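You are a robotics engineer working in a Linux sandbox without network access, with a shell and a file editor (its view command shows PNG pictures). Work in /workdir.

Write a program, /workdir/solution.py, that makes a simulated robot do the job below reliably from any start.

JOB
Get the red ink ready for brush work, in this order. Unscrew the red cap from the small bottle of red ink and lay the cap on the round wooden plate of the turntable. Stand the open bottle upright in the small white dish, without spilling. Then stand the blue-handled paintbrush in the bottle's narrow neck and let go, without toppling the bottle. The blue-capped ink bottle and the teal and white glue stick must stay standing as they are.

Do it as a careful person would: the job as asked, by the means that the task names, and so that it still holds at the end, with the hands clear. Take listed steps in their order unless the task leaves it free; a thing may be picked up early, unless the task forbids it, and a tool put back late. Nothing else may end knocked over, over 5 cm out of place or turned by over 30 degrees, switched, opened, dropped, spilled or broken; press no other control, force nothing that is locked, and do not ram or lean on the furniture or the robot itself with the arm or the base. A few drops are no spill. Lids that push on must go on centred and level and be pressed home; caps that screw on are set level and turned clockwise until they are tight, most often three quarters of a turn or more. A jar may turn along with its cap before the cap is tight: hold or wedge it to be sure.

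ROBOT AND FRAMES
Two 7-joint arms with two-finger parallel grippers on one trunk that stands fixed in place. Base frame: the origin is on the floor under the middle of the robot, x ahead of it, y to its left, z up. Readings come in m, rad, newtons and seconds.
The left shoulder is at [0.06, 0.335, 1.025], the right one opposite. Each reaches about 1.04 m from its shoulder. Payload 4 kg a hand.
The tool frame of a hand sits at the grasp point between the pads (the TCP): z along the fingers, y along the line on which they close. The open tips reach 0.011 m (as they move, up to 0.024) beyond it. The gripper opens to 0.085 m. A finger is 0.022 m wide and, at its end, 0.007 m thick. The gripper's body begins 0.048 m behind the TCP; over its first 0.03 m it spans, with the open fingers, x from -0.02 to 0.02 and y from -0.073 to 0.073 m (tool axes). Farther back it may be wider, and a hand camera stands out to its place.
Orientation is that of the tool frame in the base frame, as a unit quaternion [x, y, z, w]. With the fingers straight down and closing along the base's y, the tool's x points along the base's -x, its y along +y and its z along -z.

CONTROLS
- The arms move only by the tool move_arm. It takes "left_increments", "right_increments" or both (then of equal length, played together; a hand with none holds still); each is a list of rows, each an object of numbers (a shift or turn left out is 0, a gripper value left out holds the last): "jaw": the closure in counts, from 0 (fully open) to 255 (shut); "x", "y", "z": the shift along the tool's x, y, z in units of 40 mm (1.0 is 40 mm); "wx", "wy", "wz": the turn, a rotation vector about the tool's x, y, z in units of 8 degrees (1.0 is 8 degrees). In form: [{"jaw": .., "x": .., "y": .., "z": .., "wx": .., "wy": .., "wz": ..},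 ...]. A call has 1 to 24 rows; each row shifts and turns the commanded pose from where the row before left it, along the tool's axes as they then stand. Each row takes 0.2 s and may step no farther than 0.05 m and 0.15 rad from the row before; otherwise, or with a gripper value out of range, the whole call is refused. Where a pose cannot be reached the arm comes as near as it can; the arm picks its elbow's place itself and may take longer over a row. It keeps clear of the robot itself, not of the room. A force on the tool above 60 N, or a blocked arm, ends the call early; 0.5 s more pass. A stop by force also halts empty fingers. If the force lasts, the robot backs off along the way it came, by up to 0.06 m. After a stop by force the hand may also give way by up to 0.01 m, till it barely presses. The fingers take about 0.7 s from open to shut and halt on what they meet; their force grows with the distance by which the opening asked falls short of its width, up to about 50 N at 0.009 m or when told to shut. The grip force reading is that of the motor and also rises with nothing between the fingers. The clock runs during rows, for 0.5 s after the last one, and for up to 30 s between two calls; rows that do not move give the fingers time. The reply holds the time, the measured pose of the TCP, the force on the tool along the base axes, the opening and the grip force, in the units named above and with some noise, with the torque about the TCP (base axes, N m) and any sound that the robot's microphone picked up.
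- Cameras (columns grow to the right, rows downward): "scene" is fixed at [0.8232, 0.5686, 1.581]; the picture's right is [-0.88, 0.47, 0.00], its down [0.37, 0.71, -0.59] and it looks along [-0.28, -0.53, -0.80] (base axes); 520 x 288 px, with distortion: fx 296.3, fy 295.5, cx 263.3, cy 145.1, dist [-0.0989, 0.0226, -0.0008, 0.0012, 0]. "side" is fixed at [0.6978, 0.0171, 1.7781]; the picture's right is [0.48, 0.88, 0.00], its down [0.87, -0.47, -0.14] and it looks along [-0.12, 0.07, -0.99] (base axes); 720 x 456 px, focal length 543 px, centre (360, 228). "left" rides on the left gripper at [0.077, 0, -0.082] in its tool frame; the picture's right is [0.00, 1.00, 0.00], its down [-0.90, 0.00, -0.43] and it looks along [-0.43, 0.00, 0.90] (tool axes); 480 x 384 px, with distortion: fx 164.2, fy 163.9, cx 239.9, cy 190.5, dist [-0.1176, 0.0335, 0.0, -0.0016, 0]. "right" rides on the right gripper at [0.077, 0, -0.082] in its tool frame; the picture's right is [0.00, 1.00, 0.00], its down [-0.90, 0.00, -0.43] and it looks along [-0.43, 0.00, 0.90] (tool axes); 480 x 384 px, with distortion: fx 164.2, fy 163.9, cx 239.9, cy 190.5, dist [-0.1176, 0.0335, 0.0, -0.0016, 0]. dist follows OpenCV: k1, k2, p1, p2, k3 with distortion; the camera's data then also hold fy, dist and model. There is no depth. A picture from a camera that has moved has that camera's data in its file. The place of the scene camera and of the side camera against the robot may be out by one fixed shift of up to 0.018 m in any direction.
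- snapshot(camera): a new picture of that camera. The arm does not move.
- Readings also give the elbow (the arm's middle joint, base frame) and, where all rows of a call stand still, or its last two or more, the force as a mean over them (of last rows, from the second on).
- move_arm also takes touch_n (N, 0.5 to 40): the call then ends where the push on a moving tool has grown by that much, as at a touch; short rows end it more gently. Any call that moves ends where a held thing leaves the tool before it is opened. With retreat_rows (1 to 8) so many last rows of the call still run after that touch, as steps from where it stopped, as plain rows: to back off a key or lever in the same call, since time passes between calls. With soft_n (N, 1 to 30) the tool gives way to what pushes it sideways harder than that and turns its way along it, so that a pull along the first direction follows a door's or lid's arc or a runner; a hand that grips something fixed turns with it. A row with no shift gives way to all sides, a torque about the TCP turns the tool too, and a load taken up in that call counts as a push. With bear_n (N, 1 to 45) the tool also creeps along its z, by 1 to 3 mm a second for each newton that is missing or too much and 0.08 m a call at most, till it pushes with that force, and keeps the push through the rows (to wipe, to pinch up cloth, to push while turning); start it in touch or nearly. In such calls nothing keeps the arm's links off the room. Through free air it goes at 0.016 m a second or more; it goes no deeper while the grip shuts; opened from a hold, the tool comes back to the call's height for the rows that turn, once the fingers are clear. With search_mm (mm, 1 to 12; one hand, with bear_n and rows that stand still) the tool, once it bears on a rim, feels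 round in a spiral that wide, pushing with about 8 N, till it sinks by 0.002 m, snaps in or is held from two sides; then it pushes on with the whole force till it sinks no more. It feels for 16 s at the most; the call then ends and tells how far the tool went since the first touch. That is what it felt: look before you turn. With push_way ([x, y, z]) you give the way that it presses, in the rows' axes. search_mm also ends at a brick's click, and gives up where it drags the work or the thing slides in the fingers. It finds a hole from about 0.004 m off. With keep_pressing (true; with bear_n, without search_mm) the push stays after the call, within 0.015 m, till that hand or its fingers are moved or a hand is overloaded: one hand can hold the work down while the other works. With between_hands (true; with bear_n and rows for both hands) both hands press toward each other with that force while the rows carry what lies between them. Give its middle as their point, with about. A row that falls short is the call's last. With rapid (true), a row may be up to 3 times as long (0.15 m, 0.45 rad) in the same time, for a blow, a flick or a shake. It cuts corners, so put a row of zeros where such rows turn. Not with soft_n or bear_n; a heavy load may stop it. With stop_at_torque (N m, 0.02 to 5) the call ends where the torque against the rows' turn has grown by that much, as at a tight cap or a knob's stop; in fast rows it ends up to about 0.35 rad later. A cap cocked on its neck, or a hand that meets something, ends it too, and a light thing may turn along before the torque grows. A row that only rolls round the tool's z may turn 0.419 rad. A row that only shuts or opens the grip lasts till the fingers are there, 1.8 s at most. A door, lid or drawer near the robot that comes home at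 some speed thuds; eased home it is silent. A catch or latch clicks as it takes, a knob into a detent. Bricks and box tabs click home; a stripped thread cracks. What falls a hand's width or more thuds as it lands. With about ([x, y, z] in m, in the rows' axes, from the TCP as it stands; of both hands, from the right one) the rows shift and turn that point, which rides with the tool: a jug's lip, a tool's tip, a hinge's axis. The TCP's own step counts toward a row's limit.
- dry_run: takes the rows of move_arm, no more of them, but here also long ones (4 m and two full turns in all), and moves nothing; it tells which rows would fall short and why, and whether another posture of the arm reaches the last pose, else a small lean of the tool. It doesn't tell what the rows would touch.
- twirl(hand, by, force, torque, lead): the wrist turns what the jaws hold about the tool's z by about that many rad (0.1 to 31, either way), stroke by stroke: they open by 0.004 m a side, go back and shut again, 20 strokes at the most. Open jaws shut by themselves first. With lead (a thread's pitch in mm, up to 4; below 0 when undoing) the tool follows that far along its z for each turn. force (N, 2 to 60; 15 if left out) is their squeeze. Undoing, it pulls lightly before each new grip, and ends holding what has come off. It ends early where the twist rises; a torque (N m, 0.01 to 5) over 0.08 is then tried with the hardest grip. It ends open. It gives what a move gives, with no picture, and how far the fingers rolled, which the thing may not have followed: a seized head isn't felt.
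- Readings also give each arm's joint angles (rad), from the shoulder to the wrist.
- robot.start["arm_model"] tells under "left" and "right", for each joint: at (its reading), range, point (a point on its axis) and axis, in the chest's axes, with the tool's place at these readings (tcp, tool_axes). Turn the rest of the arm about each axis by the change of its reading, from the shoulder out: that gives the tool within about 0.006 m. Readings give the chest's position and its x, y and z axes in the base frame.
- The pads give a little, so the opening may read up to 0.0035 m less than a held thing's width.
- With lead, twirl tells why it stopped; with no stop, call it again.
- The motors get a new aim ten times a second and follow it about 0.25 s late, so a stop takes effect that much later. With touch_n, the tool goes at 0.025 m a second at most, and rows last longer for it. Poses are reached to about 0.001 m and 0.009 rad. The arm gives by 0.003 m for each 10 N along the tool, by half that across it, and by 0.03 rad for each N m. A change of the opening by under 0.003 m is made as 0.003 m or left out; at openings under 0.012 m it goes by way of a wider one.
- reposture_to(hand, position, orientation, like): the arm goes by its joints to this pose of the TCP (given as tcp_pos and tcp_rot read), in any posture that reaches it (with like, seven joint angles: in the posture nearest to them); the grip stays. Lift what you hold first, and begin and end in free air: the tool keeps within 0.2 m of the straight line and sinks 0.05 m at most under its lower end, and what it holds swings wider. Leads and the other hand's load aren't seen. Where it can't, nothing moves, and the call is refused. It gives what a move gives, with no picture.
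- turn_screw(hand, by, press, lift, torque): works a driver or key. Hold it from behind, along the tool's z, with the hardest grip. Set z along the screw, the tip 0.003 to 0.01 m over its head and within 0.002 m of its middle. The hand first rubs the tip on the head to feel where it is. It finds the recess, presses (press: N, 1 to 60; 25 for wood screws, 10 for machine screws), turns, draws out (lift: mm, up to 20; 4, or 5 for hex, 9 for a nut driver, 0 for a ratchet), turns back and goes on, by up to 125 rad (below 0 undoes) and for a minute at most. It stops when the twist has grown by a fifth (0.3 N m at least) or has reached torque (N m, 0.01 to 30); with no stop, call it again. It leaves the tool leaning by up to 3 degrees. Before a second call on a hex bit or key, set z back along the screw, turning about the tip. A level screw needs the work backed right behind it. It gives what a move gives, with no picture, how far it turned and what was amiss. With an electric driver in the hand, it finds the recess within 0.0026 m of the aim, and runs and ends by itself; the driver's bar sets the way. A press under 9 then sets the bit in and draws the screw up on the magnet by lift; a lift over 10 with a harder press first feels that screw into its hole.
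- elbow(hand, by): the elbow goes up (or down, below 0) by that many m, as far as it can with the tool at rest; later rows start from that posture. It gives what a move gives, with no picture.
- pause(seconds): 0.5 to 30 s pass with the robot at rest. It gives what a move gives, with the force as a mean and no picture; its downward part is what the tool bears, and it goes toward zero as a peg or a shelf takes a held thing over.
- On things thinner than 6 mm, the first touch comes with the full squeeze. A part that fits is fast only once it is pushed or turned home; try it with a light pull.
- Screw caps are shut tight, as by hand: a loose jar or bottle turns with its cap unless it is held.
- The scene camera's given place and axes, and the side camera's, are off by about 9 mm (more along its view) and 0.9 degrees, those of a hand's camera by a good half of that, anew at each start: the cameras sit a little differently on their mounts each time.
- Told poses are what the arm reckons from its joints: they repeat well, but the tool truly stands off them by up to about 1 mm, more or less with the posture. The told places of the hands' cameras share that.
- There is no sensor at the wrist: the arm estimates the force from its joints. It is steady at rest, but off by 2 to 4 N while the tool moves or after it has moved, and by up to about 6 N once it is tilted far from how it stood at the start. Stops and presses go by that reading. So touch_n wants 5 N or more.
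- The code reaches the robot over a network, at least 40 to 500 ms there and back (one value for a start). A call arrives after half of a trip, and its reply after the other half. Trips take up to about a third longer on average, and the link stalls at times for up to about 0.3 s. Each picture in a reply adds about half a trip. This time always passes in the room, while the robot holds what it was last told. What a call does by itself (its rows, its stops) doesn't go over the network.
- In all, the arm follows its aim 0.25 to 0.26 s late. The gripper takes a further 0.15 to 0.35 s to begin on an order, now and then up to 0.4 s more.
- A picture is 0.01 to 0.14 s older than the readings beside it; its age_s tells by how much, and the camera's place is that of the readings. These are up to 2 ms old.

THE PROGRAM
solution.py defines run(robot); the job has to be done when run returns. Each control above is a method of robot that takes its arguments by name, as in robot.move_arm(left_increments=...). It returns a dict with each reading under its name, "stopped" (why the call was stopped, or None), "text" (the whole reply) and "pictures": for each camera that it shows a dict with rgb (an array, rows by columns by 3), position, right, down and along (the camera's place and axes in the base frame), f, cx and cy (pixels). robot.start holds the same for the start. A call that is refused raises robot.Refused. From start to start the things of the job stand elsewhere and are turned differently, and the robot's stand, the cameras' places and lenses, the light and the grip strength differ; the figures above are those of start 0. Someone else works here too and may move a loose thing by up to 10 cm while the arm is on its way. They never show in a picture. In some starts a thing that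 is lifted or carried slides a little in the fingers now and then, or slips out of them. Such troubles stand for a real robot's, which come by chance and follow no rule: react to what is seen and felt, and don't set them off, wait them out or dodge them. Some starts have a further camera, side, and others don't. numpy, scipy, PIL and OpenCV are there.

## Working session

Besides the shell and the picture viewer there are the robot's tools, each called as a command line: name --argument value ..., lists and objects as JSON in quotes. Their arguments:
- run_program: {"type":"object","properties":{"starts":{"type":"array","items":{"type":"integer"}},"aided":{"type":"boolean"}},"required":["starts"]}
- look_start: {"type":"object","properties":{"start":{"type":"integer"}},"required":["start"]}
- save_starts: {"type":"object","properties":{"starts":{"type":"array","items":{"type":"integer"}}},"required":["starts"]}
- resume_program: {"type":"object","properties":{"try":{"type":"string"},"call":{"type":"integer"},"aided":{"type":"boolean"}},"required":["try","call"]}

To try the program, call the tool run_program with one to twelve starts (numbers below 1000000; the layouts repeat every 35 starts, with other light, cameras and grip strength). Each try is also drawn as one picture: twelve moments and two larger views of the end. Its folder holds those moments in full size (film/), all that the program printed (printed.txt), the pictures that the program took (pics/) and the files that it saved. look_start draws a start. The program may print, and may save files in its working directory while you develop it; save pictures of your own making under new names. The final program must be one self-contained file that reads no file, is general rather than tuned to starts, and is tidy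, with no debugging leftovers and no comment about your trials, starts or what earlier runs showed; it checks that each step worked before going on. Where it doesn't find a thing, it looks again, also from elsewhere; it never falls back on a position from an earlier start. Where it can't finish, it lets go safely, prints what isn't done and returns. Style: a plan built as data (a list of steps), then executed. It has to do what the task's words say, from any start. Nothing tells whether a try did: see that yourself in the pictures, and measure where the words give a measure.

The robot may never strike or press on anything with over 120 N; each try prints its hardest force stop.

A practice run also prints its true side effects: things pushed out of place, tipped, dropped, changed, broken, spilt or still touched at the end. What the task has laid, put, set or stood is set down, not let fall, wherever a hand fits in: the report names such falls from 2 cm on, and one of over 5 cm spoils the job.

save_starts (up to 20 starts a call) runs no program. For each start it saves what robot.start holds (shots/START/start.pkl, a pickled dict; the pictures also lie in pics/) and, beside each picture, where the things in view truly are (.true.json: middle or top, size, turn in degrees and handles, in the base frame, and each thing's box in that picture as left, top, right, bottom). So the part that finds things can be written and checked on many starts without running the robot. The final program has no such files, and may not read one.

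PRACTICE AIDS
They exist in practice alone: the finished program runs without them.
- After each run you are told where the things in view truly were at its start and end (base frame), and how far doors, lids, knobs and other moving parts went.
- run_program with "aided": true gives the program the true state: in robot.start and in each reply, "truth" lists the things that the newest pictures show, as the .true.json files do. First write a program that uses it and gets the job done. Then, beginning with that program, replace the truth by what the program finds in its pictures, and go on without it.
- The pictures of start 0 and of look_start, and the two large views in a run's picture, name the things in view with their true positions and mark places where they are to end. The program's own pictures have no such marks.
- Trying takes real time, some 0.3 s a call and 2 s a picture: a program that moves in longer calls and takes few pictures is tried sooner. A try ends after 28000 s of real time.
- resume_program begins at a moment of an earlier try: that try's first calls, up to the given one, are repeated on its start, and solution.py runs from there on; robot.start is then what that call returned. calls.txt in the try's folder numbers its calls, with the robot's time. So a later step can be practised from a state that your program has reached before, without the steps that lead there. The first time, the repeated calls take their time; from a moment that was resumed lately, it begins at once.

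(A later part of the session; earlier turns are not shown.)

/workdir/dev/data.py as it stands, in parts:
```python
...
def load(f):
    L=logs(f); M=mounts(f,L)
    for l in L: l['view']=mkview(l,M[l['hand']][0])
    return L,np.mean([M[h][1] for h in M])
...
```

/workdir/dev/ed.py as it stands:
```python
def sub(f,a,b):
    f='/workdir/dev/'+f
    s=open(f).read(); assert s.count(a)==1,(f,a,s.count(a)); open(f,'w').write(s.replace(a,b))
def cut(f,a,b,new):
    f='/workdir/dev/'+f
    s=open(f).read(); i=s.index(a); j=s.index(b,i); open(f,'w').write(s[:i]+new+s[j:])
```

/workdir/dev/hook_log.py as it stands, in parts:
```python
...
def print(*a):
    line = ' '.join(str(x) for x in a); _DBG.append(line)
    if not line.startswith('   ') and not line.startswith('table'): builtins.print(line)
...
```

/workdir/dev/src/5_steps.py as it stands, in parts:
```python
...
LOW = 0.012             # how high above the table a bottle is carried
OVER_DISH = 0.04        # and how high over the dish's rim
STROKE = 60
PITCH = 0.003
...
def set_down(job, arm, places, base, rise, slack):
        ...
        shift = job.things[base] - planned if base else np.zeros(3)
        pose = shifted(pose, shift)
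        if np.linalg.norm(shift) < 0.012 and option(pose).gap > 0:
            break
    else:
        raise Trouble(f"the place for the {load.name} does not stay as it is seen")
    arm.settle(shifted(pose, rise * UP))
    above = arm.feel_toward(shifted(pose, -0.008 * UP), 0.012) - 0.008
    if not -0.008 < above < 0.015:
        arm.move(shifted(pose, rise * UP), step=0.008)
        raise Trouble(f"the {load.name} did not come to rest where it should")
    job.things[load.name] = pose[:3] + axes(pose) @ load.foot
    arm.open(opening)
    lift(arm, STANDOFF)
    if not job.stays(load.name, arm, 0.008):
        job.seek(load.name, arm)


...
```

View /workdir/dev/s1.png

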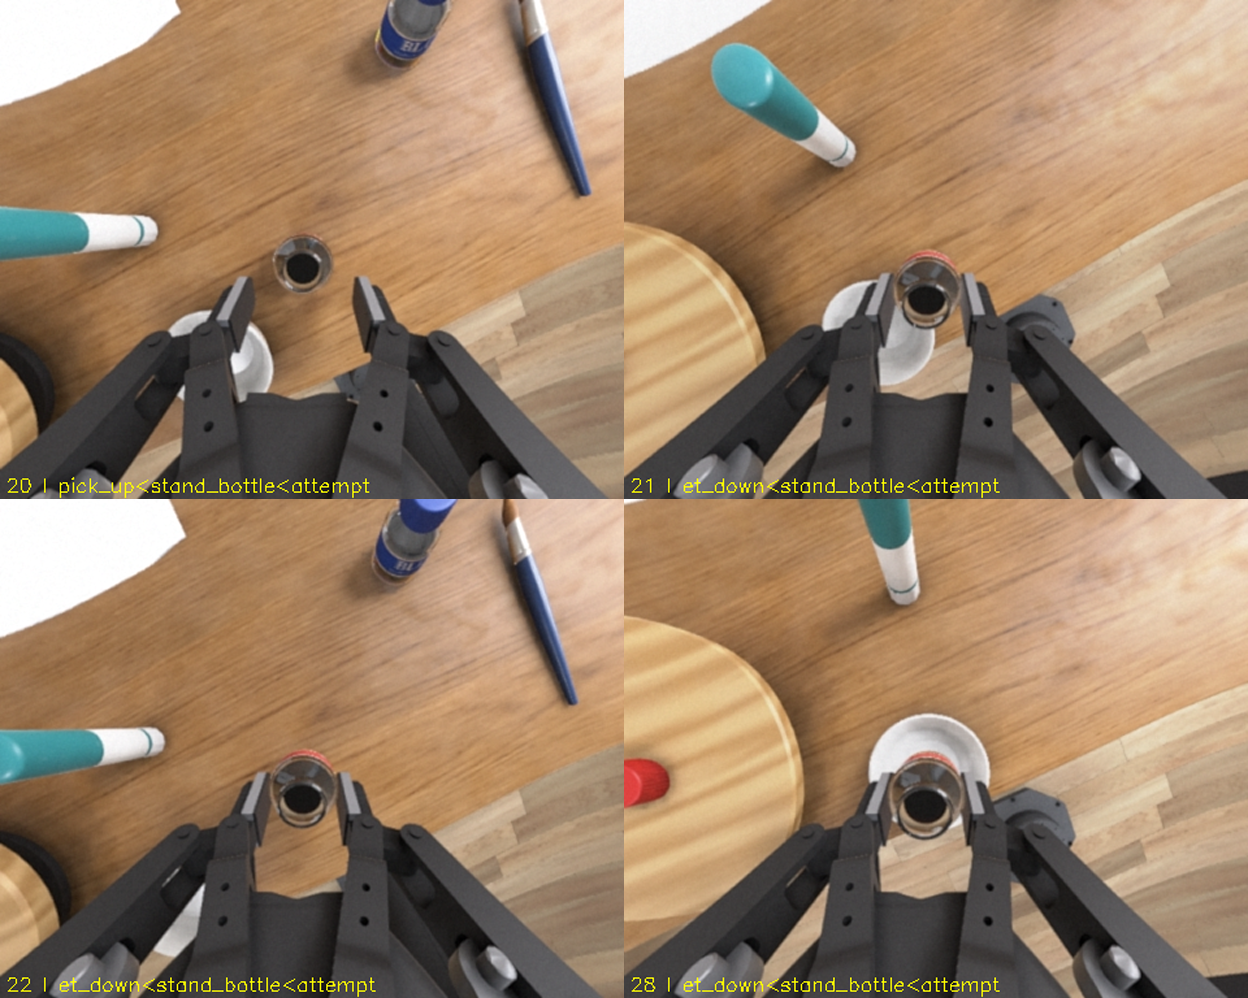

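```bash
cd /workdir; awk '$2>338 && $2<362' runs/037_start103/calls.txt; cat > solution.py <<'EOF'
import numpy as np
def run(robot):
    r = robot.start
    print(r['text'][:900])
    for x in r.get('truth') or []:
        if x['name'].startswith('ink bottle') and x['centre'][1] > -0.1: print('    ', x['name'], x['centre'], x.get('yaw'), x.get('tilt'))
EOF
```

```text
173 338.1 s move_arm
174 340.7 s move_arm
175 342.2 s move_arm
176 342.8 s dry_run
177 343.3 s dry_run
178 345.5 s move_arm
179 347.8 s move_arm
180 349.4 s move_arm
181 350.6 s move_arm
182 351.1 s dry_run
183 351.6 s dry_run
184 353.7 s move_arm
185 354.9 s move_arm
186 355.4 s snapshot
187 356.4 s dry_run
188 357.0 s dry_run
189 359.3 s move_arm
190 360.9 s move_arm
191 361.3 s snapshot
```

resume_program --try "runs/037_start103" --call 179 --aided true

```text
start 103: the program ran to its end; ended at 348 s after 0 calls; force stops 0; side effects: none; picture: runs/038_start103/film.png
truly, at the start (base frame, m): ink bottle middle [0.67, -0.1, 0.778], turned -90.0 degrees; turntable top [0.6, 0.28, 0.795], turned -90.0 degrees; mixing dish middle [0.58, 0.022, 0.765], turned 25.0 degrees; ink brush middle [0.62, -0.31, 0.755], turned -90.0 degrees; ink bottle middle [0.71, -0.21, 0.778], turned -90.0 degrees; glue stick middle [0.599, 0.135, 0.798], turned 137.0 degrees; turntable plate middle [0.6, 0.28, 0.788], turned to -0.0 degrees (shut 0.0, open 360.0); ink bottle cap middle [0.71, -0.21, 0.803], turned -90.0 degrees; ink bottle cap middle [0.67, -0.1, 0.803], turned -90.0 degrees; model turntable middle [0.6, 0.28, 0.765], turned -90.0 degrees
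truly, at the end (base frame, m): ink bottle middle [0.604, -0.008, 0.778], turned -79.0 degrees; turntable top [0.6, 0.28, 0.795], turned -90.0 degrees; mixing dish middle [0.55, 0.084, 0.765], turned 22.0 degrees; ink brush middle [0.62, -0.31, 0.755], turned -90.0 degrees; ink bottle middle [0.71, -0.21, 0.778], turned -90.0 degrees; glue stick middle [0.599, 0.135, 0.798], turned 137.0 degrees; ink bottle cap middle [0.71, -0.21, 0.803], turned -90.0 degrees; turntable plate middle [0.6, 0.28, 0.788], turned to 0.0 degrees (shut 0.0, open 360.0); ink bottle cap middle [0.603, 0.281, 0.801], turned -39.0 degrees; graphite pencil middle [0.916, -0.123, 0.754], turned -2.0 degrees; dip pen middle [0.915, -0.177, 0.754], turned 95.0 degrees; drawing sheet middle [0.95, 0.146, 0.75], its own corners [[0.802, 0.351, 0.75], [0.8, -0.06, 0.758], [1.098, -0.06, 0.754], [1.098, 0.36, 0.754]], 100% lying open; ink brush middle [0.925, -0.234, 0.754], turned -95.0 degrees
truly, parts that move: turntable plate turns from 0 (shut) to 360 (open) degrees: -0 at the start, -0 to -0 on the way, 0 at the end
time_s: 347.8
left_tcp_pos: [0.5828, -0.0011, 0.8129]
left_tcp_rot: [0.971, -0.146, 0.184, 0.034]
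left_wrist_force: [2.0, -1.0, -0.8]
left_mean force: [1.97, -0.93, -0.75]
left_ft_torque: [-0.14, 0.17, -0.06]
left_grip_width: 0.0504
left_gripper_force: 0.1
left_joint angles: [0.618, 0.766, 0.007, 1.611, 0.248, 0.414, -0.525]
left_elbow: [0.301, 0.1649, 1.3281]
right_tcp_pos: [0.5102, -0.4389, 1.0214]
right_tcp_rot: [0.985, 0.001, 0.173, -0.002]
right_wrist_force: [0.8, -0.2, -1.2]
right_mean force: [0.81, -0.23, -1.19]
right_ft_torque: [-0.29, 0.09, -0.04]
right_grip_width: 0.0641
right_gripper_force: 0.0
right_joint angles: [-0.346, 0.178, -0.04, 1.808, -0.136, 0.829, 0.387]
right_elbow: [0.1278, -0.3601, 1.4389]
left joints allow a turn about the tool's z of: [4.189, -3.491]
chest position: [-0.0002, 0.0001, 1.0249]
chest axes: [[1.0, 0.0, 0.0], [0.0, 1.0, 0.0], [0.0, 0.0, 1.0]]
     ink bottle [0.604, -0.008, 0.778] -79.0 0
     ink bottle cap [0.603, 0.281, 0.801] -39.0 0
```

resume_program --try "runs/037_start103" --call 181 --aided true

```text
start 103: the program ran to its end; ended at 351 s after 0 calls; force stops 0; side effects: none; picture: runs/039_start103/film.png
truly, at the start (base frame, m): ink bottle middle [0.67, -0.1, 0.778], turned -90.0 degrees; turntable top [0.6, 0.28, 0.795], turned -90.0 degrees; mixing dish middle [0.58, 0.022, 0.765], turned 25.0 degrees; ink brush middle [0.62, -0.31, 0.755], turned -90.0 degrees; ink bottle middle [0.71, -0.21, 0.778], turned -90.0 degrees; glue stick middle [0.599, 0.135, 0.798], turned 137.0 degrees; turntable plate middle [0.6, 0.28, 0.788], turned to -0.0 degrees (shut 0.0, open 360.0); ink bottle cap middle [0.71, -0.21, 0.803], turned -90.0 degrees; ink bottle cap middle [0.67, -0.1, 0.803], turned -90.0 degrees; model turntable middle [0.6, 0.28, 0.765], turned -90.0 degrees
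truly, at the end (base frame, m): ink bottle middle [0.604, -0.008, 0.778], turned -79.0 degrees; turntable top [0.6, 0.28, 0.795], turned -90.0 degrees; mixing dish middle [0.55, 0.084, 0.765], turned 22.0 degrees; ink brush middle [0.62, -0.31, 0.755], turned -90.0 degrees; ink bottle middle [0.71, -0.21, 0.778], turned -90.0 degrees; glue stick middle [0.599, 0.135, 0.798], turned 137.0 degrees; ink bottle cap middle [0.71, -0.21, 0.803], turned -90.0 degrees; ink bottle cap middle [0.603, 0.281, 0.801], turned -39.0 degrees; turntable plate middle [0.6, 0.28, 0.788], turned to 0.0 degrees (shut 0.0, open 360.0); model turntable middle [0.6, 0.28, 0.765], turned -90.0 degrees; graphite pencil middle [0.916, -0.123, 0.754], turned -2.0 degrees; dip pen middle [0.915, -0.177, 0.754], turned 95.0 degrees; drawing sheet middle [0.95, 0.146, 0.75], its own corners [[0.802, 0.351, 0.75], [0.8, -0.06, 0.758], [1.098, -0.06, 0.754], [1.098, 0.36, 0.754]], 100% lying open; ink brush middle [0.925, -0.234, 0.754], turned -95.0 degrees
truly, parts that move: turntable plate turns from 0 (shut) to 360 (open) degrees: -0 at the start, -0 to -0 on the way, 0 at the end
time_s: 350.6
left_tcp_pos: [0.5812, 0.0022, 0.9018]
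left_tcp_rot: [0.974, -0.148, 0.171, 0.024]
left_wrist_force: [2.3, -0.3, 0.7]
left_ft_torque: [-0.02, 0.43, -0.24]
left_grip_width: 0.0504
left_gripper_force: 0.1
left_joint angles: [0.59, 0.639, -0.04, 1.503, 0.216, 0.681, -0.463]
left_elbow: [0.2721, 0.1949, 1.3631]
right_tcp_pos: [0.5102, -0.4388, 1.0215]
right_tcp_rot: [0.985, 0.001, 0.173, -0.002]
right_wrist_force: [0.8, -0.2, -1.1]
right_ft_torque: [-0.19, 0.15, -0.21]
right_grip_width: 0.0641
right_gripper_force: 0.1
right_joint angles: [-0.346, 0.178, -0.04, 1.806, -0.136, 0.829, 0.387]
right_elbow: [0.1281, -0.3599, 1.4389]
left joints allow a turn about the tool's z of: [4.189, -3.491]
chest position: [-0.0002, 0.0001, 1.0249]
chest axes: [[1.0, 0.0, 0.0], [0.0, 1.0, 0.0], [0.0, 0.0, 1.0]]
     ink bottle [0.604, -0.008, 0.778] -79.0 0
     ink bottle cap [0.603, 0.281, 0.801] -39.0 0
```

```bash
cd /workdir/dev; python3 - <<'EOF'
from ed import *
f='src/5_steps.py'
sub(f,'''OVER_DISH = 0.04        # and how high over the dish's rim
''','''OVER_DISH = 0.046       # so high, it clears the dish's rim even if it has slid down by that much
''')
sub(f,'''    if not -0.008 < above < 0.015:
''','''    # A load that has slid down in the fingers touches early; far down, they hold a narrower part.
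    if not -0.008 < above < (rise if arm.opening < load.width - 0.002 else LOW + 0.005):
''')
EOF
./build.sh log; grep -n "OVER_DISH" core.py
```

```text
991:OVER_DISH = 0.046       # so high, it clears the dish's rim even if it has slid down by that much
1145:    set_down(job, arm, lambda: [(apart(place, origin), place) for place in spots], None, OVER_DISH, 0.015)
1352:             OVER_DISH - DISH_FLOOR, 0.007)
```

run_program --starts '[106,107,108,109,110,111,112,113,114,115,116,117]' --aided true

```text
start 106: the program ran to its end; ended at 337 s after 245 calls; force stops 0; side effects: none; picture: runs/040_start106/film.png
truly, at the start (base frame, m): ink bottle middle [0.67, 0.0, 0.778], turned -90.0 degrees; turntable top [0.6, 0.38, 0.795], turned -90.0 degrees; mixing dish middle [0.589, 0.183, 0.765], turned -71.0 degrees; ink brush middle [0.62, -0.21, 0.755], turned -90.0 degrees; ink bottle middle [0.71, -0.11, 0.778], turned -90.0 degrees; glue stick middle [0.731, 0.101, 0.798], turned 166.0 degrees; turntable plate middle [0.6, 0.38, 0.788], turned to -0.0 degrees (shut 0.0, open 360.0); ink bottle cap middle [0.67, 0.0, 0.803], turned -90.0 degrees; ink bottle cap middle [0.71, -0.11, 0.803], turned -90.0 degrees
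truly, at the end (base frame, m): ink bottle middle [0.59, 0.183, 0.785], turned -87.0 degrees; turntable top [0.6, 0.38, 0.795], turned -90.0 degrees; mixing dish middle [0.589, 0.183, 0.765], turned -71.0 degrees; ink brush middle [0.606, 0.194, 0.849], turned -176.0 degrees; ink bottle middle [0.71, -0.11, 0.778], turned -90.0 degrees; glue stick middle [0.731, 0.101, 0.798], turned 166.0 degrees; ink bottle cap middle [0.601, 0.38, 0.801], turned -85.0 degrees; turntable plate middle [0.6, 0.38, 0.788], turned to -0.0 degrees (shut 0.0, open 360.0); light box switch middle [0.809, -0.634, 0.775], turned to -10.0 degrees (shut -10.0, open 10.0); ink bottle cap middle [0.71, -0.11, 0.803], turned -90.0 degrees
truly, parts that move: turntable plate turns from 0 (shut) to 360 (open) degrees: -0 at the start, -0 to -0 on the way, -0 at the end; light box switch turns from -10 (shut) to 10 (open) degrees: -10 at the start, -10 to -10 on the way, -10 at the end
While trying to unscrew the red cap: the bottle slid in the fingers.
The job is done.

start 107: the program ran to its end; ended at 302 s after 202 calls; force stops 0; side effects: none; picture: runs/040_start107/film.png
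truly, at the start (base frame, m): ink bottle middle [0.72, -0.05, 0.778], turned -90.0 degrees; turntable top [0.65, 0.33, 0.795], turned -90.0 degrees; mixing dish middle [0.609, 0.096, 0.765], turned -23.0 degrees; ink brush middle [0.67, -0.26, 0.755], turned -90.0 degrees; ink bottle middle [0.76, -0.16, 0.778], turned -90.0 degrees; glue stick middle [0.741, 0.182, 0.798], turned -121.0 degrees; ink bottle cap middle [0.76, -0.16, 0.803], turned -90.0 degrees; ink bottle cap middle [0.72, -0.05, 0.803], turned -90.0 degrees; turntable plate middle [0.65, 0.33, 0.788], turned to -0.0 degrees (shut 0.0, open 360.0)
truly, at the end (base frame, m): ink bottle middle [0.61, 0.094, 0.785], turned -93.0 degrees; turntable top [0.65, 0.33, 0.795], turned -90.0 degrees; mixing dish middle [0.609, 0.096, 0.765], turned -23.0 degrees; ink brush middle [0.627, 0.102, 0.849], turned -172.0 degrees; ink bottle middle [0.76, -0.16, 0.778], turned -90.0 degrees; glue stick middle [0.741, 0.182, 0.798], turned -121.0 degrees; ink bottle cap middle [0.651, 0.332, 0.801], turned -91.0 degrees; turntable plate middle [0.65, 0.33, 0.788], turned to 0.0 degrees (shut 0.0, open 360.0); ink bottle cap middle [0.76, -0.16, 0.803], turned -90.0 degrees
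truly, parts that move: turntable plate turns from 0 (shut) to 360 (open) degrees: -0 at the start, -0 to -0 on the way, 0 at the end
The job is done.

start 108: the program ran to its end; ended at 305 s after 210 calls; force stops 0; side effects: none; picture: runs/040_start108/film.png
truly, at the start (base frame, m): ink bottle middle [0.72, -0.05, 0.778], turned -90.0 degrees; turntable top [0.65, 0.33, 0.795], turned -90.0 degrees; mixing dish middle [0.708, 0.051, 0.765], turned -104.0 degrees; ink brush middle [0.67, -0.26, 0.755], turned -90.0 degrees; ink bottle middle [0.76, -0.16, 0.778], turned -90.0 degrees; glue stick middle [0.637, 0.158, 0.798], turned 125.0 degrees; turntable plate middle [0.65, 0.33, 0.788], turned to -0.0 degrees (shut 0.0, open 360.0); model turntable middle [0.65, 0.33, 0.765], turned -90.0 degrees; ink bottle cap middle [0.76, -0.16, 0.803], turned -90.0 degrees; ink bottle cap middle [0.72, -0.05, 0.803], turned -90.0 degrees
truly, at the end (base frame, m): ink bottle middle [0.709, 0.051, 0.785], turned -94.0 degrees; turntable top [0.65, 0.33, 0.795], turned -91.0 degrees; mixing dish middle [0.708, 0.051, 0.765], turned -104.0 degrees; ink brush middle [0.725, 0.06, 0.849], turned 178.0 degrees; ink bottle middle [0.76, -0.16, 0.778], turned -90.0 degrees; glue stick middle [0.637, 0.158, 0.798], turned 125.0 degrees; ink bottle cap middle [0.651, 0.332, 0.801], turned -102.0 degrees; turntable plate middle [0.65, 0.33, 0.788], turned to -0.5 degrees (shut 0.0, open 360.0); ink bottle cap middle [0.76, -0.16, 0.803], turned -90.0 degrees
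truly, parts that move: turntable plate turns from 0 (shut) to 360 (open) degrees: -0 at the start, -0.5 to -0 on the way, -0.5 at the end
The job is done.

start 109: the program ran to its end; ended at 474 s after 347 calls; force stops 0; side effects: none; picture: runs/040_start109/film.png
truly, at the start (base frame, m): ink bottle middle [0.77, -0.05, 0.778], turned -90.0 degrees; turntable top [0.7, 0.33, 0.795], turned -90.0 degrees; mixing dish middle [0.822, 0.066, 0.765], turned -8.0 degrees; ink brush middle [0.72, -0.26, 0.755], turned -90.0 degrees; ink bottle middle [0.81, -0.16, 0.778], turned -90.0 degrees; glue stick middle [0.759, 0.159, 0.798], turned -8.0 degrees; turntable plate middle [0.7, 0.33, 0.788], turned to -0.0 degrees (shut 0.0, open 360.0); model turntable middle [0.7, 0.33, 0.765], turned -90.0 degrees; ink bottle cap middle [0.77, -0.05, 0.803], turned -90.0 degrees; ink bottle cap middle [0.81, -0.16, 0.803], turned -90.0 degrees
truly, at the end (base frame, m): ink bottle middle [0.823, 0.066, 0.785], turned -61.0 degrees; turntable top [0.7, 0.33, 0.795], turned -90.0 degrees; mixing dish middle [0.822, 0.066, 0.765], turned -8.0 degrees; ink brush middle [0.72, -0.038, 0.755], turned -94.0 degrees; ink bottle middle [0.81, -0.16, 0.778], turned -90.0 degrees; glue stick middle [0.759, 0.159, 0.798], turned -8.0 degrees; ink bottle cap middle [0.701, 0.33, 0.801], turned -31.0 degrees; turntable plate middle [0.7, 0.33, 0.788], turned to -0.0 degrees (shut 0.0, open 360.0)
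truly, parts that move: turntable plate turns from 0 (shut) to 360 (open) degrees: -0 at the start, -0 to -0 on the way, -0 at the end
While trying to unscrew the red cap: the bottle slid in the fingers.
While trying to unscrew the red cap: the bottle slid in the fingers.
While trying to stand the brush in the bottle's neck: the brush slipped out of the right hand.
While trying to regroup: the right hand did not get where it was sent.
While trying to stand the brush in the bottle's neck: the right hand has no room or no reach to bring the brush to the bottle.
While trying to stand the brush in the bottle's neck: the right hand has no room or no reach to bring the brush to the bottle.
While trying to stand the brush in the bottle's neck: the right hand has no room or no reach to bring the brush to the bottle.
While trying to stand the brush in the bottle's neck: the right hand has no room or no reach to bring the brush to the bottle.
While trying to stand the brush in the bottle's neck: the right hand has no room or no reach to bring the brush to the bottle.
While trying to stand the brush in the bottle's neck: the right hand has no room or no reach to bring the brush to the bottle.
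Not done: stand the brush in the bottle's neck; draw the hands back and check the work.

start 110: the program ran to its end; ended at 412 s after 281 calls; force stops 0; side effects: none; picture: runs/040_start110/film.png
truly, at the start (base frame, m): ink bottle middle [0.77, -0.05, 0.778], turned -90.0 degrees; turntable top [0.7, 0.33, 0.795], turned -90.0 degrees; mixing dish middle [0.784, 0.047, 0.765], turned 98.0 degrees; ink brush middle [0.72, -0.26, 0.755], turned -90.0 degrees; ink bottle middle [0.81, -0.16, 0.778], turned -90.0 degrees; glue stick middle [0.67, 0.059, 0.798], turned 176.0 degrees; ink bottle cap middle [0.81, -0.16, 0.803], turned -90.0 degrees; ink bottle cap middle [0.77, -0.05, 0.803], turned -90.0 degrees; turntable plate middle [0.7, 0.33, 0.788], turned to -0.0 degrees (shut 0.0, open 360.0)
truly, at the end (base frame, m): ink bottle middle [0.785, 0.046, 0.785], turned -64.0 degrees; turntable top [0.7, 0.33, 0.795], turned -90.0 degrees; mixing dish middle [0.784, 0.047, 0.765], turned 98.0 degrees; ink brush middle [0.802, 0.055, 0.849], turned -171.0 degrees; ink bottle middle [0.81, -0.16, 0.778], turned -90.0 degrees; glue stick middle [0.67, 0.059, 0.798], turned 176.0 degrees; ink bottle cap middle [0.699, 0.33, 0.801], turned -15.0 degrees; turntable plate middle [0.7, 0.33, 0.788], turned to -0.0 degrees (shut 0.0, open 360.0)
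truly, parts that move: turntable plate turns from 0 (shut) to 360 (open) degrees: -0 at the start, -0 to -0 on the way, -0 at the end
While trying to unscrew the red cap: the bottle slid in the fingers.
While trying to take up the brush: the brush slipped out of the right hand.
While trying to stand the brush in the bottle's neck: the brush slipped out of the right hand.
The job is done.

start 111: the program ran to its end; ended at 307 s after 219 calls; force stops 0; side effects: mixing dish was pushed out of place; picture: runs/040_start111/film.png
truly, at the start (base frame, m): ink bottle middle [0.72, -0.05, 0.778], turned -90.0 degrees; turntable top [0.65, 0.33, 0.795], turned -90.0 degrees; mixing dish middle [0.707, 0.051, 0.765], turned -109.0 degrees; ink brush middle [0.67, -0.26, 0.755], turned -90.0 degrees; ink bottle middle [0.76, -0.16, 0.778], turned -90.0 degrees; glue stick middle [0.587, 0.193, 0.798], turned 127.0 degrees; turntable plate middle [0.65, 0.33, 0.788], turned to -0.0 degrees (shut 0.0, open 360.0); model turntable middle [0.65, 0.33, 0.765], turned -90.0 degrees; ink bottle cap middle [0.76, -0.16, 0.803], turned -90.0 degrees; ink bottle cap middle [0.72, -0.05, 0.803], turned -90.0 degrees
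truly, at the end (base frame, m): ink bottle middle [0.65, -0.024, 0.785], turned -94.0 degrees; turntable top [0.65, 0.33, 0.795], turned -90.0 degrees; mixing dish middle [0.655, -0.018, 0.765], turned -100.0 degrees; ink brush middle [0.665, -0.013, 0.849], turned -167.0 degrees; ink bottle middle [0.76, -0.16, 0.778], turned -90.0 degrees; glue stick middle [0.587, 0.193, 0.798], turned 127.0 degrees; ink bottle cap middle [0.651, 0.331, 0.801], turned -105.0 degrees; turntable plate middle [0.65, 0.33, 0.788], turned to -0.1 degrees (shut 0.0, open 360.0); ink bottle cap middle [0.76, -0.16, 0.803], turned -90.0 degrees
truly, parts that move: turntable plate turns from 0 (shut) to 360 (open) degrees: -0 at the start, -0.1 to -0 on the way, -0.1 at the end
While trying to stand the open bottle in the dish: the dish was not where it had been.
The job is done.

start 112: the program ran to its end; ended at 343 s after 226 calls; force stops 0; side effects: none; picture: runs/040_start112/film.png
truly, at the start (base frame, m): ink bottle middle [0.72, 0.0, 0.778], turned -90.0 degrees; turntable top [0.65, 0.38, 0.795], turned -90.0 degrees; mixing dish middle [0.768, 0.209, 0.765], turned 161.0 degrees; ink brush middle [0.67, -0.21, 0.755], turned -90.0 degrees; ink bottle middle [0.76, -0.11, 0.778], turned -90.0 degrees; glue stick middle [0.65, 0.1, 0.798], turned -107.0 degrees; turntable plate middle [0.65, 0.38, 0.788], turned to -0.0 degrees (shut 0.0, open 360.0); ink bottle cap middle [0.72, 0.0, 0.803], turned -90.0 degrees; model turntable middle [0.65, 0.38, 0.765], turned -90.0 degrees; ink bottle cap middle [0.76, -0.11, 0.803], turned -90.0 degrees
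truly, at the end (base frame, m): ink bottle middle [0.769, 0.208, 0.785], turned -73.0 degrees; turntable top [0.65, 0.38, 0.795], turned -91.0 degrees; mixing dish middle [0.768, 0.209, 0.765], turned 161.0 degrees; ink brush middle [0.785, 0.217, 0.849], turned -175.0 degrees; ink bottle middle [0.76, -0.11, 0.778], turned -90.0 degrees; glue stick middle [0.65, 0.1, 0.798], turned -107.0 degrees; ink bottle cap middle [0.65, 0.381, 0.801], turned -9.0 degrees; turntable plate middle [0.65, 0.38, 0.788], turned to -0.5 degrees (shut 0.0, open 360.0)
truly, parts that move: turntable plate turns from 0 (shut) to 360 (open) degrees: -0 at the start, -0.5 to -0 on the way, -0.5 at the end
The job is done.

start 113: the program ran to its end; ended at 335 s after 217 calls; force stops 0; side effects: none; picture: runs/040_start113/film.png
truly, at the start (base frame, m): ink bottle middle [0.72, -0.1, 0.778], turned -90.0 degrees; turntable top [0.65, 0.28, 0.795], turned -90.0 degrees; mixing dish middle [0.656, 0.061, 0.765], turned -58.0 degrees; ink brush middle [0.67, -0.31, 0.755], turned -90.0 degrees; ink bottle middle [0.76, -0.21, 0.778], turned -90.0 degrees; glue stick middle [0.758, 0.078, 0.798], turned -97.0 degrees; turntable plate middle [0.65, 0.28, 0.788], turned to -0.0 degrees (shut 0.0, open 360.0); model turntable middle [0.65, 0.28, 0.765], turned -90.0 degrees; ink bottle cap middle [0.72, -0.1, 0.803], turned -90.0 degrees; ink bottle cap middle [0.76, -0.21, 0.803], turned -90.0 degrees
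truly, at the end (base frame, m): ink bottle middle [0.656, 0.059, 0.785], turned -90.0 degrees; turntable top [0.65, 0.28, 0.795], turned -90.0 degrees; mixing dish middle [0.656, 0.061, 0.765], turned -58.0 degrees; ink brush middle [0.672, 0.069, 0.849], turned -171.0 degrees; ink bottle middle [0.76, -0.21, 0.778], turned -90.0 degrees; glue stick middle [0.758, 0.078, 0.798], turned -97.0 degrees; ink bottle cap middle [0.652, 0.283, 0.801], turned -45.0 degrees; turntable plate middle [0.65, 0.28, 0.788], turned to -0.0 degrees (shut 0.0, open 360.0); model turntable middle [0.65, 0.28, 0.765], turned -90.0 degrees; ink bottle cap middle [0.76, -0.21, 0.803], turned -90.0 degrees
truly, parts that move: turntable plate turns from 0 (shut) to 360 (open) degrees: -0 at the start, -0 to -0 on the way, -0 at the end
The job is done.

start 114: the program ran to its end; ended at 373 s after 213 calls; force stops 0; side effects: none; picture: runs/040_start114/film.png
truly, at the start (base frame, m): ink bottle middle [0.72, -0.05, 0.778], turned -90.0 degrees; turntable top [0.65, 0.33, 0.795], turned -90.0 degrees; mixing dish middle [0.754, 0.132, 0.765], turned -138.0 degrees; ink brush middle [0.67, -0.26, 0.755], turned -90.0 degrees; ink bottle middle [0.76, -0.16, 0.778], turned -90.0 degrees; glue stick middle [0.772, 0.259, 0.798], turned 136.0 degrees; ink bottle cap middle [0.76, -0.16, 0.803], turned -90.0 degrees; turntable plate middle [0.65, 0.33, 0.788], turned to -0.0 degrees (shut 0.0, open 360.0); ink bottle cap middle [0.72, -0.05, 0.803], turned -90.0 degrees; model turntable middle [0.65, 0.33, 0.765], turned -90.0 degrees
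truly, at the end (base frame, m): ink bottle middle [0.755, 0.131, 0.785], turned -86.0 degrees; turntable top [0.65, 0.33, 0.795], turned -90.0 degrees; mixing dish middle [0.754, 0.132, 0.765], turned -138.0 degrees; ink brush middle [0.772, 0.139, 0.849], turned -175.0 degrees; ink bottle middle [0.76, -0.16, 0.778], turned -90.0 degrees; glue stick middle [0.772, 0.259, 0.798], turned 136.0 degrees; ink bottle cap middle [0.651, 0.332, 0.801], turned -32.0 degrees; turntable plate middle [0.65, 0.33, 0.788], turned to -0.2 degrees (shut 0.0, open 360.0); model turntable middle [0.65, 0.33, 0.765], turned -90.0 degrees; ink bottle cap middle [0.76, -0.16, 0.803], turned -90.0 degrees
truly, parts that move: turntable plate turns from 0 (shut) to 360 (open) degrees: -0 at the start, -0.2 to -0 on the way, -0.2 at the end
The job is done.

start 115: the program ran to its end; ended at 362 s after 231 calls; force stops 0; side effects: none; picture: runs/040_start115/film.png
truly, at the start (base frame, m): ink bottle middle [0.72, 0.0, 0.778], turned -90.0 degrees; turntable top [0.65, 0.38, 0.795], turned -90.0 degrees; mixing dish middle [0.634, -0.003, 0.765], turned 6.0 degrees; ink brush middle [0.67, -0.21, 0.755], turned -90.0 degrees; ink bottle middle [0.76, -0.11, 0.778], turned -90.0 degrees; glue stick middle [0.656, 0.152, 0.798], turned 51.0 degrees; turntable plate middle [0.65, 0.38, 0.788], turned to -0.0 degrees (shut 0.0, open 360.0); model turntable middle [0.65, 0.38, 0.765], turned -90.0 degrees; ink bottle cap middle [0.72, 0.0, 0.803], turned -90.0 degrees; ink bottle cap middle [0.76, -0.11, 0.803], turned -90.0 degrees
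truly, at the end (base frame, m): ink bottle middle [0.634, -0.004, 0.785], turned -94.0 degrees; turntable top [0.65, 0.38, 0.795], turned -90.0 degrees; mixing dish middle [0.634, -0.003, 0.765], turned 6.0 degrees; ink brush middle [0.65, 0.005, 0.849], turned -164.0 degrees; ink bottle middle [0.76, -0.11, 0.778], turned -90.0 degrees; glue stick middle [0.656, 0.152, 0.798], turned 51.0 degrees; ink bottle cap middle [0.646, 0.382, 0.801], turned -107.0 degrees; turntable plate middle [0.65, 0.38, 0.788], turned to -0.0 degrees (shut 0.0, open 360.0)
truly, parts that move: turntable plate turns from 0 (shut) to 360 (open) degrees: -0 at the start, -0 to -0 on the way, -0 at the end
While trying to unscrew the red cap: the bottle slid in the fingers.
The job is done.

start 116: the program ran to its end; ended at 541 s after 320 calls; force stops 0; side effects: none; picture: runs/040_start116/film.png
truly, at the start (base frame, m): ink bottle middle [0.67, -0.05, 0.778], turned -90.0 degrees; turntable top [0.6, 0.33, 0.795], turned -90.0 degrees; mixing dish middle [0.601, 0.036, 0.765], turned 80.0 degrees; ink brush middle [0.62, -0.26, 0.755], turned -90.0 degrees; ink bottle middle [0.71, -0.16, 0.778], turned -90.0 degrees; glue stick middle [0.502, 0.14, 0.798], turned -94.0 degrees; turntable plate middle [0.6, 0.33, 0.788], turned to -0.0 degrees (shut 0.0, open 360.0); ink bottle cap middle [0.67, -0.05, 0.803], turned -90.0 degrees; model turntable middle [0.6, 0.33, 0.765], turned -90.0 degrees; ink bottle cap middle [0.71, -0.16, 0.803], turned -90.0 degrees
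truly, at the end (base frame, m): ink bottle middle [0.601, 0.036, 0.785], turned -90.0 degrees; turntable top [0.6, 0.33, 0.795], turned -90.0 degrees; mixing dish middle [0.601, 0.036, 0.765], turned 80.0 degrees; ink brush middle [0.617, 0.046, 0.849], turned -176.0 degrees; ink bottle middle [0.71, -0.16, 0.778], turned -90.0 degrees; glue stick middle [0.502, 0.14, 0.798], turned -94.0 degrees; ink bottle cap middle [0.6, 0.33, 0.801], turned -36.0 degrees; turntable plate middle [0.6, 0.33, 0.788], turned to 0.1 degrees (shut 0.0, open 360.0); ink bottle cap middle [0.71, -0.16, 0.803], turned -90.0 degrees
truly, parts that move: turntable plate turns from 0 (shut) to 360 (open) degrees: -0 at the start, -0 to 0.1 on the way, 0.1 at the end
While trying to stand the red ink where both hands reach it: the closed bottle slipped out of the left hand.
While trying to unscrew the red cap: the bottle slid in the fingers.
While trying to unscrew the red cap: the bottle slid in the fingers.
While trying to take up the brush: the brush slipped out of the right hand.
While trying to take up the brush: the brush slipped out of the right hand.
The job is done.

start 117: the program ran to its end; ended at 281 s after 201 calls; force stops 0; side effects: none; picture: runs/040_start117/film.png
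truly, at the start (base frame, m): ink bottle middle [0.72, -0.05, 0.778], turned -90.0 degrees; turntable top [0.65, 0.33, 0.795], turned -90.0 degrees; mixing dish middle [0.609, 0.052, 0.765], turned -130.0 degrees; ink brush middle [0.67, -0.26, 0.755], turned -90.0 degrees; ink bottle middle [0.76, -0.16, 0.778], turned -90.0 degrees; glue stick middle [0.687, 0.18, 0.798], turned -132.0 degrees; turntable plate middle [0.65, 0.33, 0.788], turned to -0.0 degrees (shut 0.0, open 360.0); ink bottle cap middle [0.72, -0.05, 0.803], turned -90.0 degrees; ink bottle cap middle [0.76, -0.16, 0.803], turned -90.0 degrees; model turntable middle [0.65, 0.33, 0.765], turned -90.0 degrees
truly, at the end (base frame, m): ink bottle middle [0.61, 0.05, 0.785], turned -97.0 degrees; turntable top [0.65, 0.33, 0.795], turned -90.0 degrees; mixing dish middle [0.609, 0.052, 0.765], turned -130.0 degrees; ink brush middle [0.626, 0.06, 0.849], turned -173.0 degrees; ink bottle middle [0.76, -0.16, 0.778], turned -90.0 degrees; glue stick middle [0.687, 0.18, 0.798], turned -132.0 degrees; ink bottle cap middle [0.652, 0.332, 0.801], turned -105.0 degrees; turntable plate middle [0.65, 0.33, 0.788], turned to -0.0 degrees (shut 0.0, open 360.0); ink bottle cap middle [0.76, -0.16, 0.803], turned -90.0 degrees
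truly, parts that move: turntable plate turns from 0 (shut) to 360 (open) degrees: -0 at the start, -0 to -0 on the way, -0 at the end
The job is done.
```

```bash
cd /workdir; echo == 111; grep -v "joints\|   pull" runs/040_start111/debug.txt | cut -c1-170 | grep -v "shut left 0.031" | head -42; echo == 109;  grep -v "located\|   pull" runs/040_start109/debug.txt | cut -c1-170 | sed -n '/shut right 0.008/,$p' | grep -v "^While.*no room" | head -30
```

```text
== 111
   located table 0.7492 {'closed bottle': [-0.1, -0.8], 'blue bottle': [-0.6, -0.9], 'dish': [-0.0, -0.4], 'glue stick': [0.6, -0.2], 'plate': [-1.3, -0.8], 'brush': [-1.
   note 10 stays<as_planned<close_in<take<pick_up<bring_bottl closed bottle seen upd err [-0.1 -0.4 -0.8] 
   note 11 stays<as_planned<close_in<take<pick_up<bring_bottl closed bottle seen upd err [-0.1 -0.4 -0.8] 
   T 12 set_down<bring_bottle<attempt red [0.646, -0.027, 0.79] -91.0 0
   T 12 set_down<bring_bottle<attempt cap [0.646, -0.027, 0.815] -91.0 0
   stop left move<feel_toward<set_down<bring_bottle<attempt [ 0.6397 -0.0244  0.8191] [1.4 0.6 0.9] stopped in row 7 (left hand): TOUCH
   T 13 stays<set_down<bring_bottle<attempt red [0.646, -0.028, 0.778] -91.0 0
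   T 13 stays<set_down<bring_bottle<attempt cap [0.646, -0.028, 0.803] -91.0 0
   note 13 stays<set_down<bring_bottle<attempt closed bottle seen upd err [-0.7  0.3 -0.8] 
   note 14 stays<as_planned<close_in<take<unscrew_cap<attempt closed bottle seen upd err [-0.3 -1.3 -0.8] 
   note 15 stays<as_planned<close_in<take<unscrew_cap<attempt closed bottle seen upd err [ 0.1 -1.3 -0.8] 
   shut right 0.0408 [ 0.6397 -0.0366  0.7751 50.0164 66.228 ] [ 1.4 -1.7  1.3] 113.1
   T 16 set_down<lay_cap<attempt cap [0.649, 0.331, 0.82] -105.0 0
   note 16 set_down<lay_cap<attempt plate seen upd err [ 1.1  0.4 -0.8] 
   stop left move<feel_toward<set_down<lay_cap<attempt [0.6511 0.33   0.8238] [ 0.5 -1.1  0.6] stopped in row 7 (left hand): TOUCH
   stop left move<feel_toward<set_down<lay_cap<attempt [0.6512 0.3303 0.8194] [-0.5  0.5  0.4] stopped in row 6 (left hand): TOUCH
   T 17 stays<set_down<lay_cap<attempt cap [0.651, 0.331, 0.801] -105.0 0
   note 17 stays<set_down<lay_cap<attempt cap seen upd err [ 0.5 -1.  -0.3] 
   note 18 seek<stand_bottle<attempt dish seen upd err [-0.4  0.  -0.8] 
   note 19 stays<as_planned<close_in<take<pick_up<stand_bottl open bottle seen upd err [-0.5  0.6 -0.8] 
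   note 20 stays<as_planned<close_in<take<pick_up<stand_bottl open bottle seen upd err [-0.5  0.2 -0.8] 
   shut left 0.0408 [  0.6404  -0.0256   0.786  -32.0656  20.3477] [1.7 0.3 1.1] 224.4
   T 21 set_down<stand_bottle<attempt red [0.708, 0.05, 0.804] -95.0 12
   T 21 set_down<stand_bottle<attempt dish [0.715, 0.061, 0.765] -107.0 0
   note 21 set_down<stand_bottle<attempt dish UNSEEN  err [ -8.4 -10.   -0.8] 
   T 22 set_down<put_aside<set_down<stand_bottle red [0.646, -0.029, 0.804] -93.0 12
   T 22 set_down<put_aside<set_down<stand_bottle dish [0.66, -0.01, 0.765] -99.0 0
   stop left move<feel_toward<set_down<put_aside<set_down<stand_bottle<at [ 0.6398 -0.0247  0.8165] [ 1.9 -0.4  2. ] stopped in row 8 (left hand): TOUCH
   stop left move<feel_toward<set_down<put_aside<set_down<stand_bottle<at [ 0.6408 -0.0236  0.8164] [1.2 0.3 1. ] stopped in row 4 (left hand): TOUCH
   T 23 stays<set_down<put_aside<set_down<stand_ red [0.65, -0.024, 0.785] -94.0 0
   T 23 stays<set_down<put_aside<set_down<stand_ dish [0.655, -0.018, 0.765] -100.0 0
   note 23 refresh<stays<set_down<put_aside<set_down<stand_bo dish seen upd err [ 0.2  0.4 -0.8] 
   note 23 stays<set_down<put_aside<set_down<stand_bottle<att open bottle seen upd err [-1.1  1.1 -0.8] 
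   note 24 seek<set_down<stand_bottle<attempt dish seen upd err [ 0.2  0.4 -0.8] 
While trying to stand the open bottle in the dish: the dish was not where it had been.
   note 25 stays<as_planned<close_in<grip_brush<take_brush<at brush seen upd err [ 1.4 -0.7 -0.3] 
   note 26 stays<as_planned<close_in<grip_brush<take_brush<at brush seen upd err [ 1.8 -0.9 -0.3] 
   stop right move<feel_toward<grip_brush<take_brush<attempt [ 0.638  -0.2628  0.7761] [ 0.8  0.1 -0.7] stopped in row 7 (right hand): TOUCH
   shut right 0.0085 [ 0.6379 -0.2629  0.7768  3.262  35.0584] [ 0.6  1.6 -1.3] 262.2
   T 27 views_of_held_brush<check_aim<aim_brush< brush [0.656, -0.02, 0.933] -174.0 5
   note 27 check_aim<aim_brush<stand_brush<attempt dish seen  err [ 0.2  0.4 -0.8] 
   held 27 (array([0.8, 0.5, 1.1]), array([1. , 1.3, 0.2]))
== 109
   shut right 0.0084 [ 0.6881 -0.2616  0.7776  3.2673 34.7951] [-2.1 -0.1  0.3] 369.7
   joints left [-0.19  0.17  0.14  1.82 -0.17  0.82  0.42]
   stop right move<travel<aim_brush<stand_brush<attempt [ 0.7477 -0.1015  0.885 ] [-1.2 -1.5  0.2] stopped in row 14 (right hand): the held thing left the tool
While trying to stand the brush in the bottle's neck: the brush slipped out of the right hand.
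   joints left [-0.19  0.17  0.14  1.82 -0.17  0.82  0.42]
While trying to regroup: the right hand did not get where it was sent.
   joints left [-0.19  0.17  0.14  1.82 -0.17  0.82  0.42]
   joints left [-0.19  0.17  0.14  1.82 -0.17  0.82  0.42]
   joints right [ 0.3   0.2   0.74  1.83 -0.35  0.87  0.58]
   T 29 stays<as_planned<close_in<grip_brush<tak brush [0.737, -0.058, 0.755] -174.0 91
   note 29 refresh<stays<as_planned<close_in<grip_brush<take_ brush seen upd err [0.1 0.8 1.2] 
   note 29 stays<as_planned<close_in<grip_brush<take_brush<at brush seen upd err [ 0.2 -0.1  1.2] 
   joints right [ 0.3   0.2   0.74  1.83 -0.35  0.87  0.58]
   note 30 seek<close_in<grip_brush<take_brush<attempt brush seen upd err [ 0.1 -0.4  1.2] 
   note 31 stays<as_planned<close_in<grip_brush<take_brush<at brush seen upd err [-0.1  0.7  1.2] 
   note 32 stays<as_planned<close_in<grip_brush<take_brush<at brush seen upd err [-0.3  0.8  1.2] 
   stop left move<feel_toward<grip_brush<take_brush<attempt [ 0.7369 -0.0594  0.7762] [ 0.5 -1.4  1.2] stopped in row 8 (left hand): TOUCH
   shut left 0.01 [  0.7369  -0.0593   0.7771 -80.3597  30.0977] [-0.6  0.  -0.5] 413.1
   stop left move<feel_toward<lay_brush<take_brush<attempt [ 0.7455 -0.0501  0.7773] [0.1 0.5 2.2] stopped in row 12 (left hand): TOUCH
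   joints left [ 0.1   0.18  0.49  1.83 -0.28  0.84  0.52]
   T 33 stays<as_planned<close_in<grip_brush<tak brush [0.746, -0.05, 0.755] -93.0 91
   note 33 stays<as_planned<close_in<grip_brush<take_brush<at brush seen upd err [0.7 0.1 1.2] 
   note 34 stays<as_planned<close_in<grip_brush<take_brush<at brush seen upd err [0.4 0.  1.2] 
   stop right move<feel_toward<grip_brush<take_brush<attempt [ 0.7126 -0.0493  0.776 ] [-1.8 -2.   2.1] stopped in row 8 (right hand): TOUCH
   shut right 0.0084 [ 0.7128 -0.0495  0.7773 -0.035  35.5287] [ 0.  -1.4  0.8] 447.0
   joints left [ 0.1   0.18  0.49  1.83 -0.28  0.84  0.52]
   joints left [ 0.1   0.18  0.49  1.83 -0.28  0.84  0.52]
   joints left [ 0.1   0.18  0.49  1.83 -0.28  0.84  0.52]
   joints left [ 0.1   0.18  0.49  1.83 -0.28  0.84  0.52]
   joints left [ 0.1   0.18  0.49  1.83 -0.28  0.84  0.52]
```

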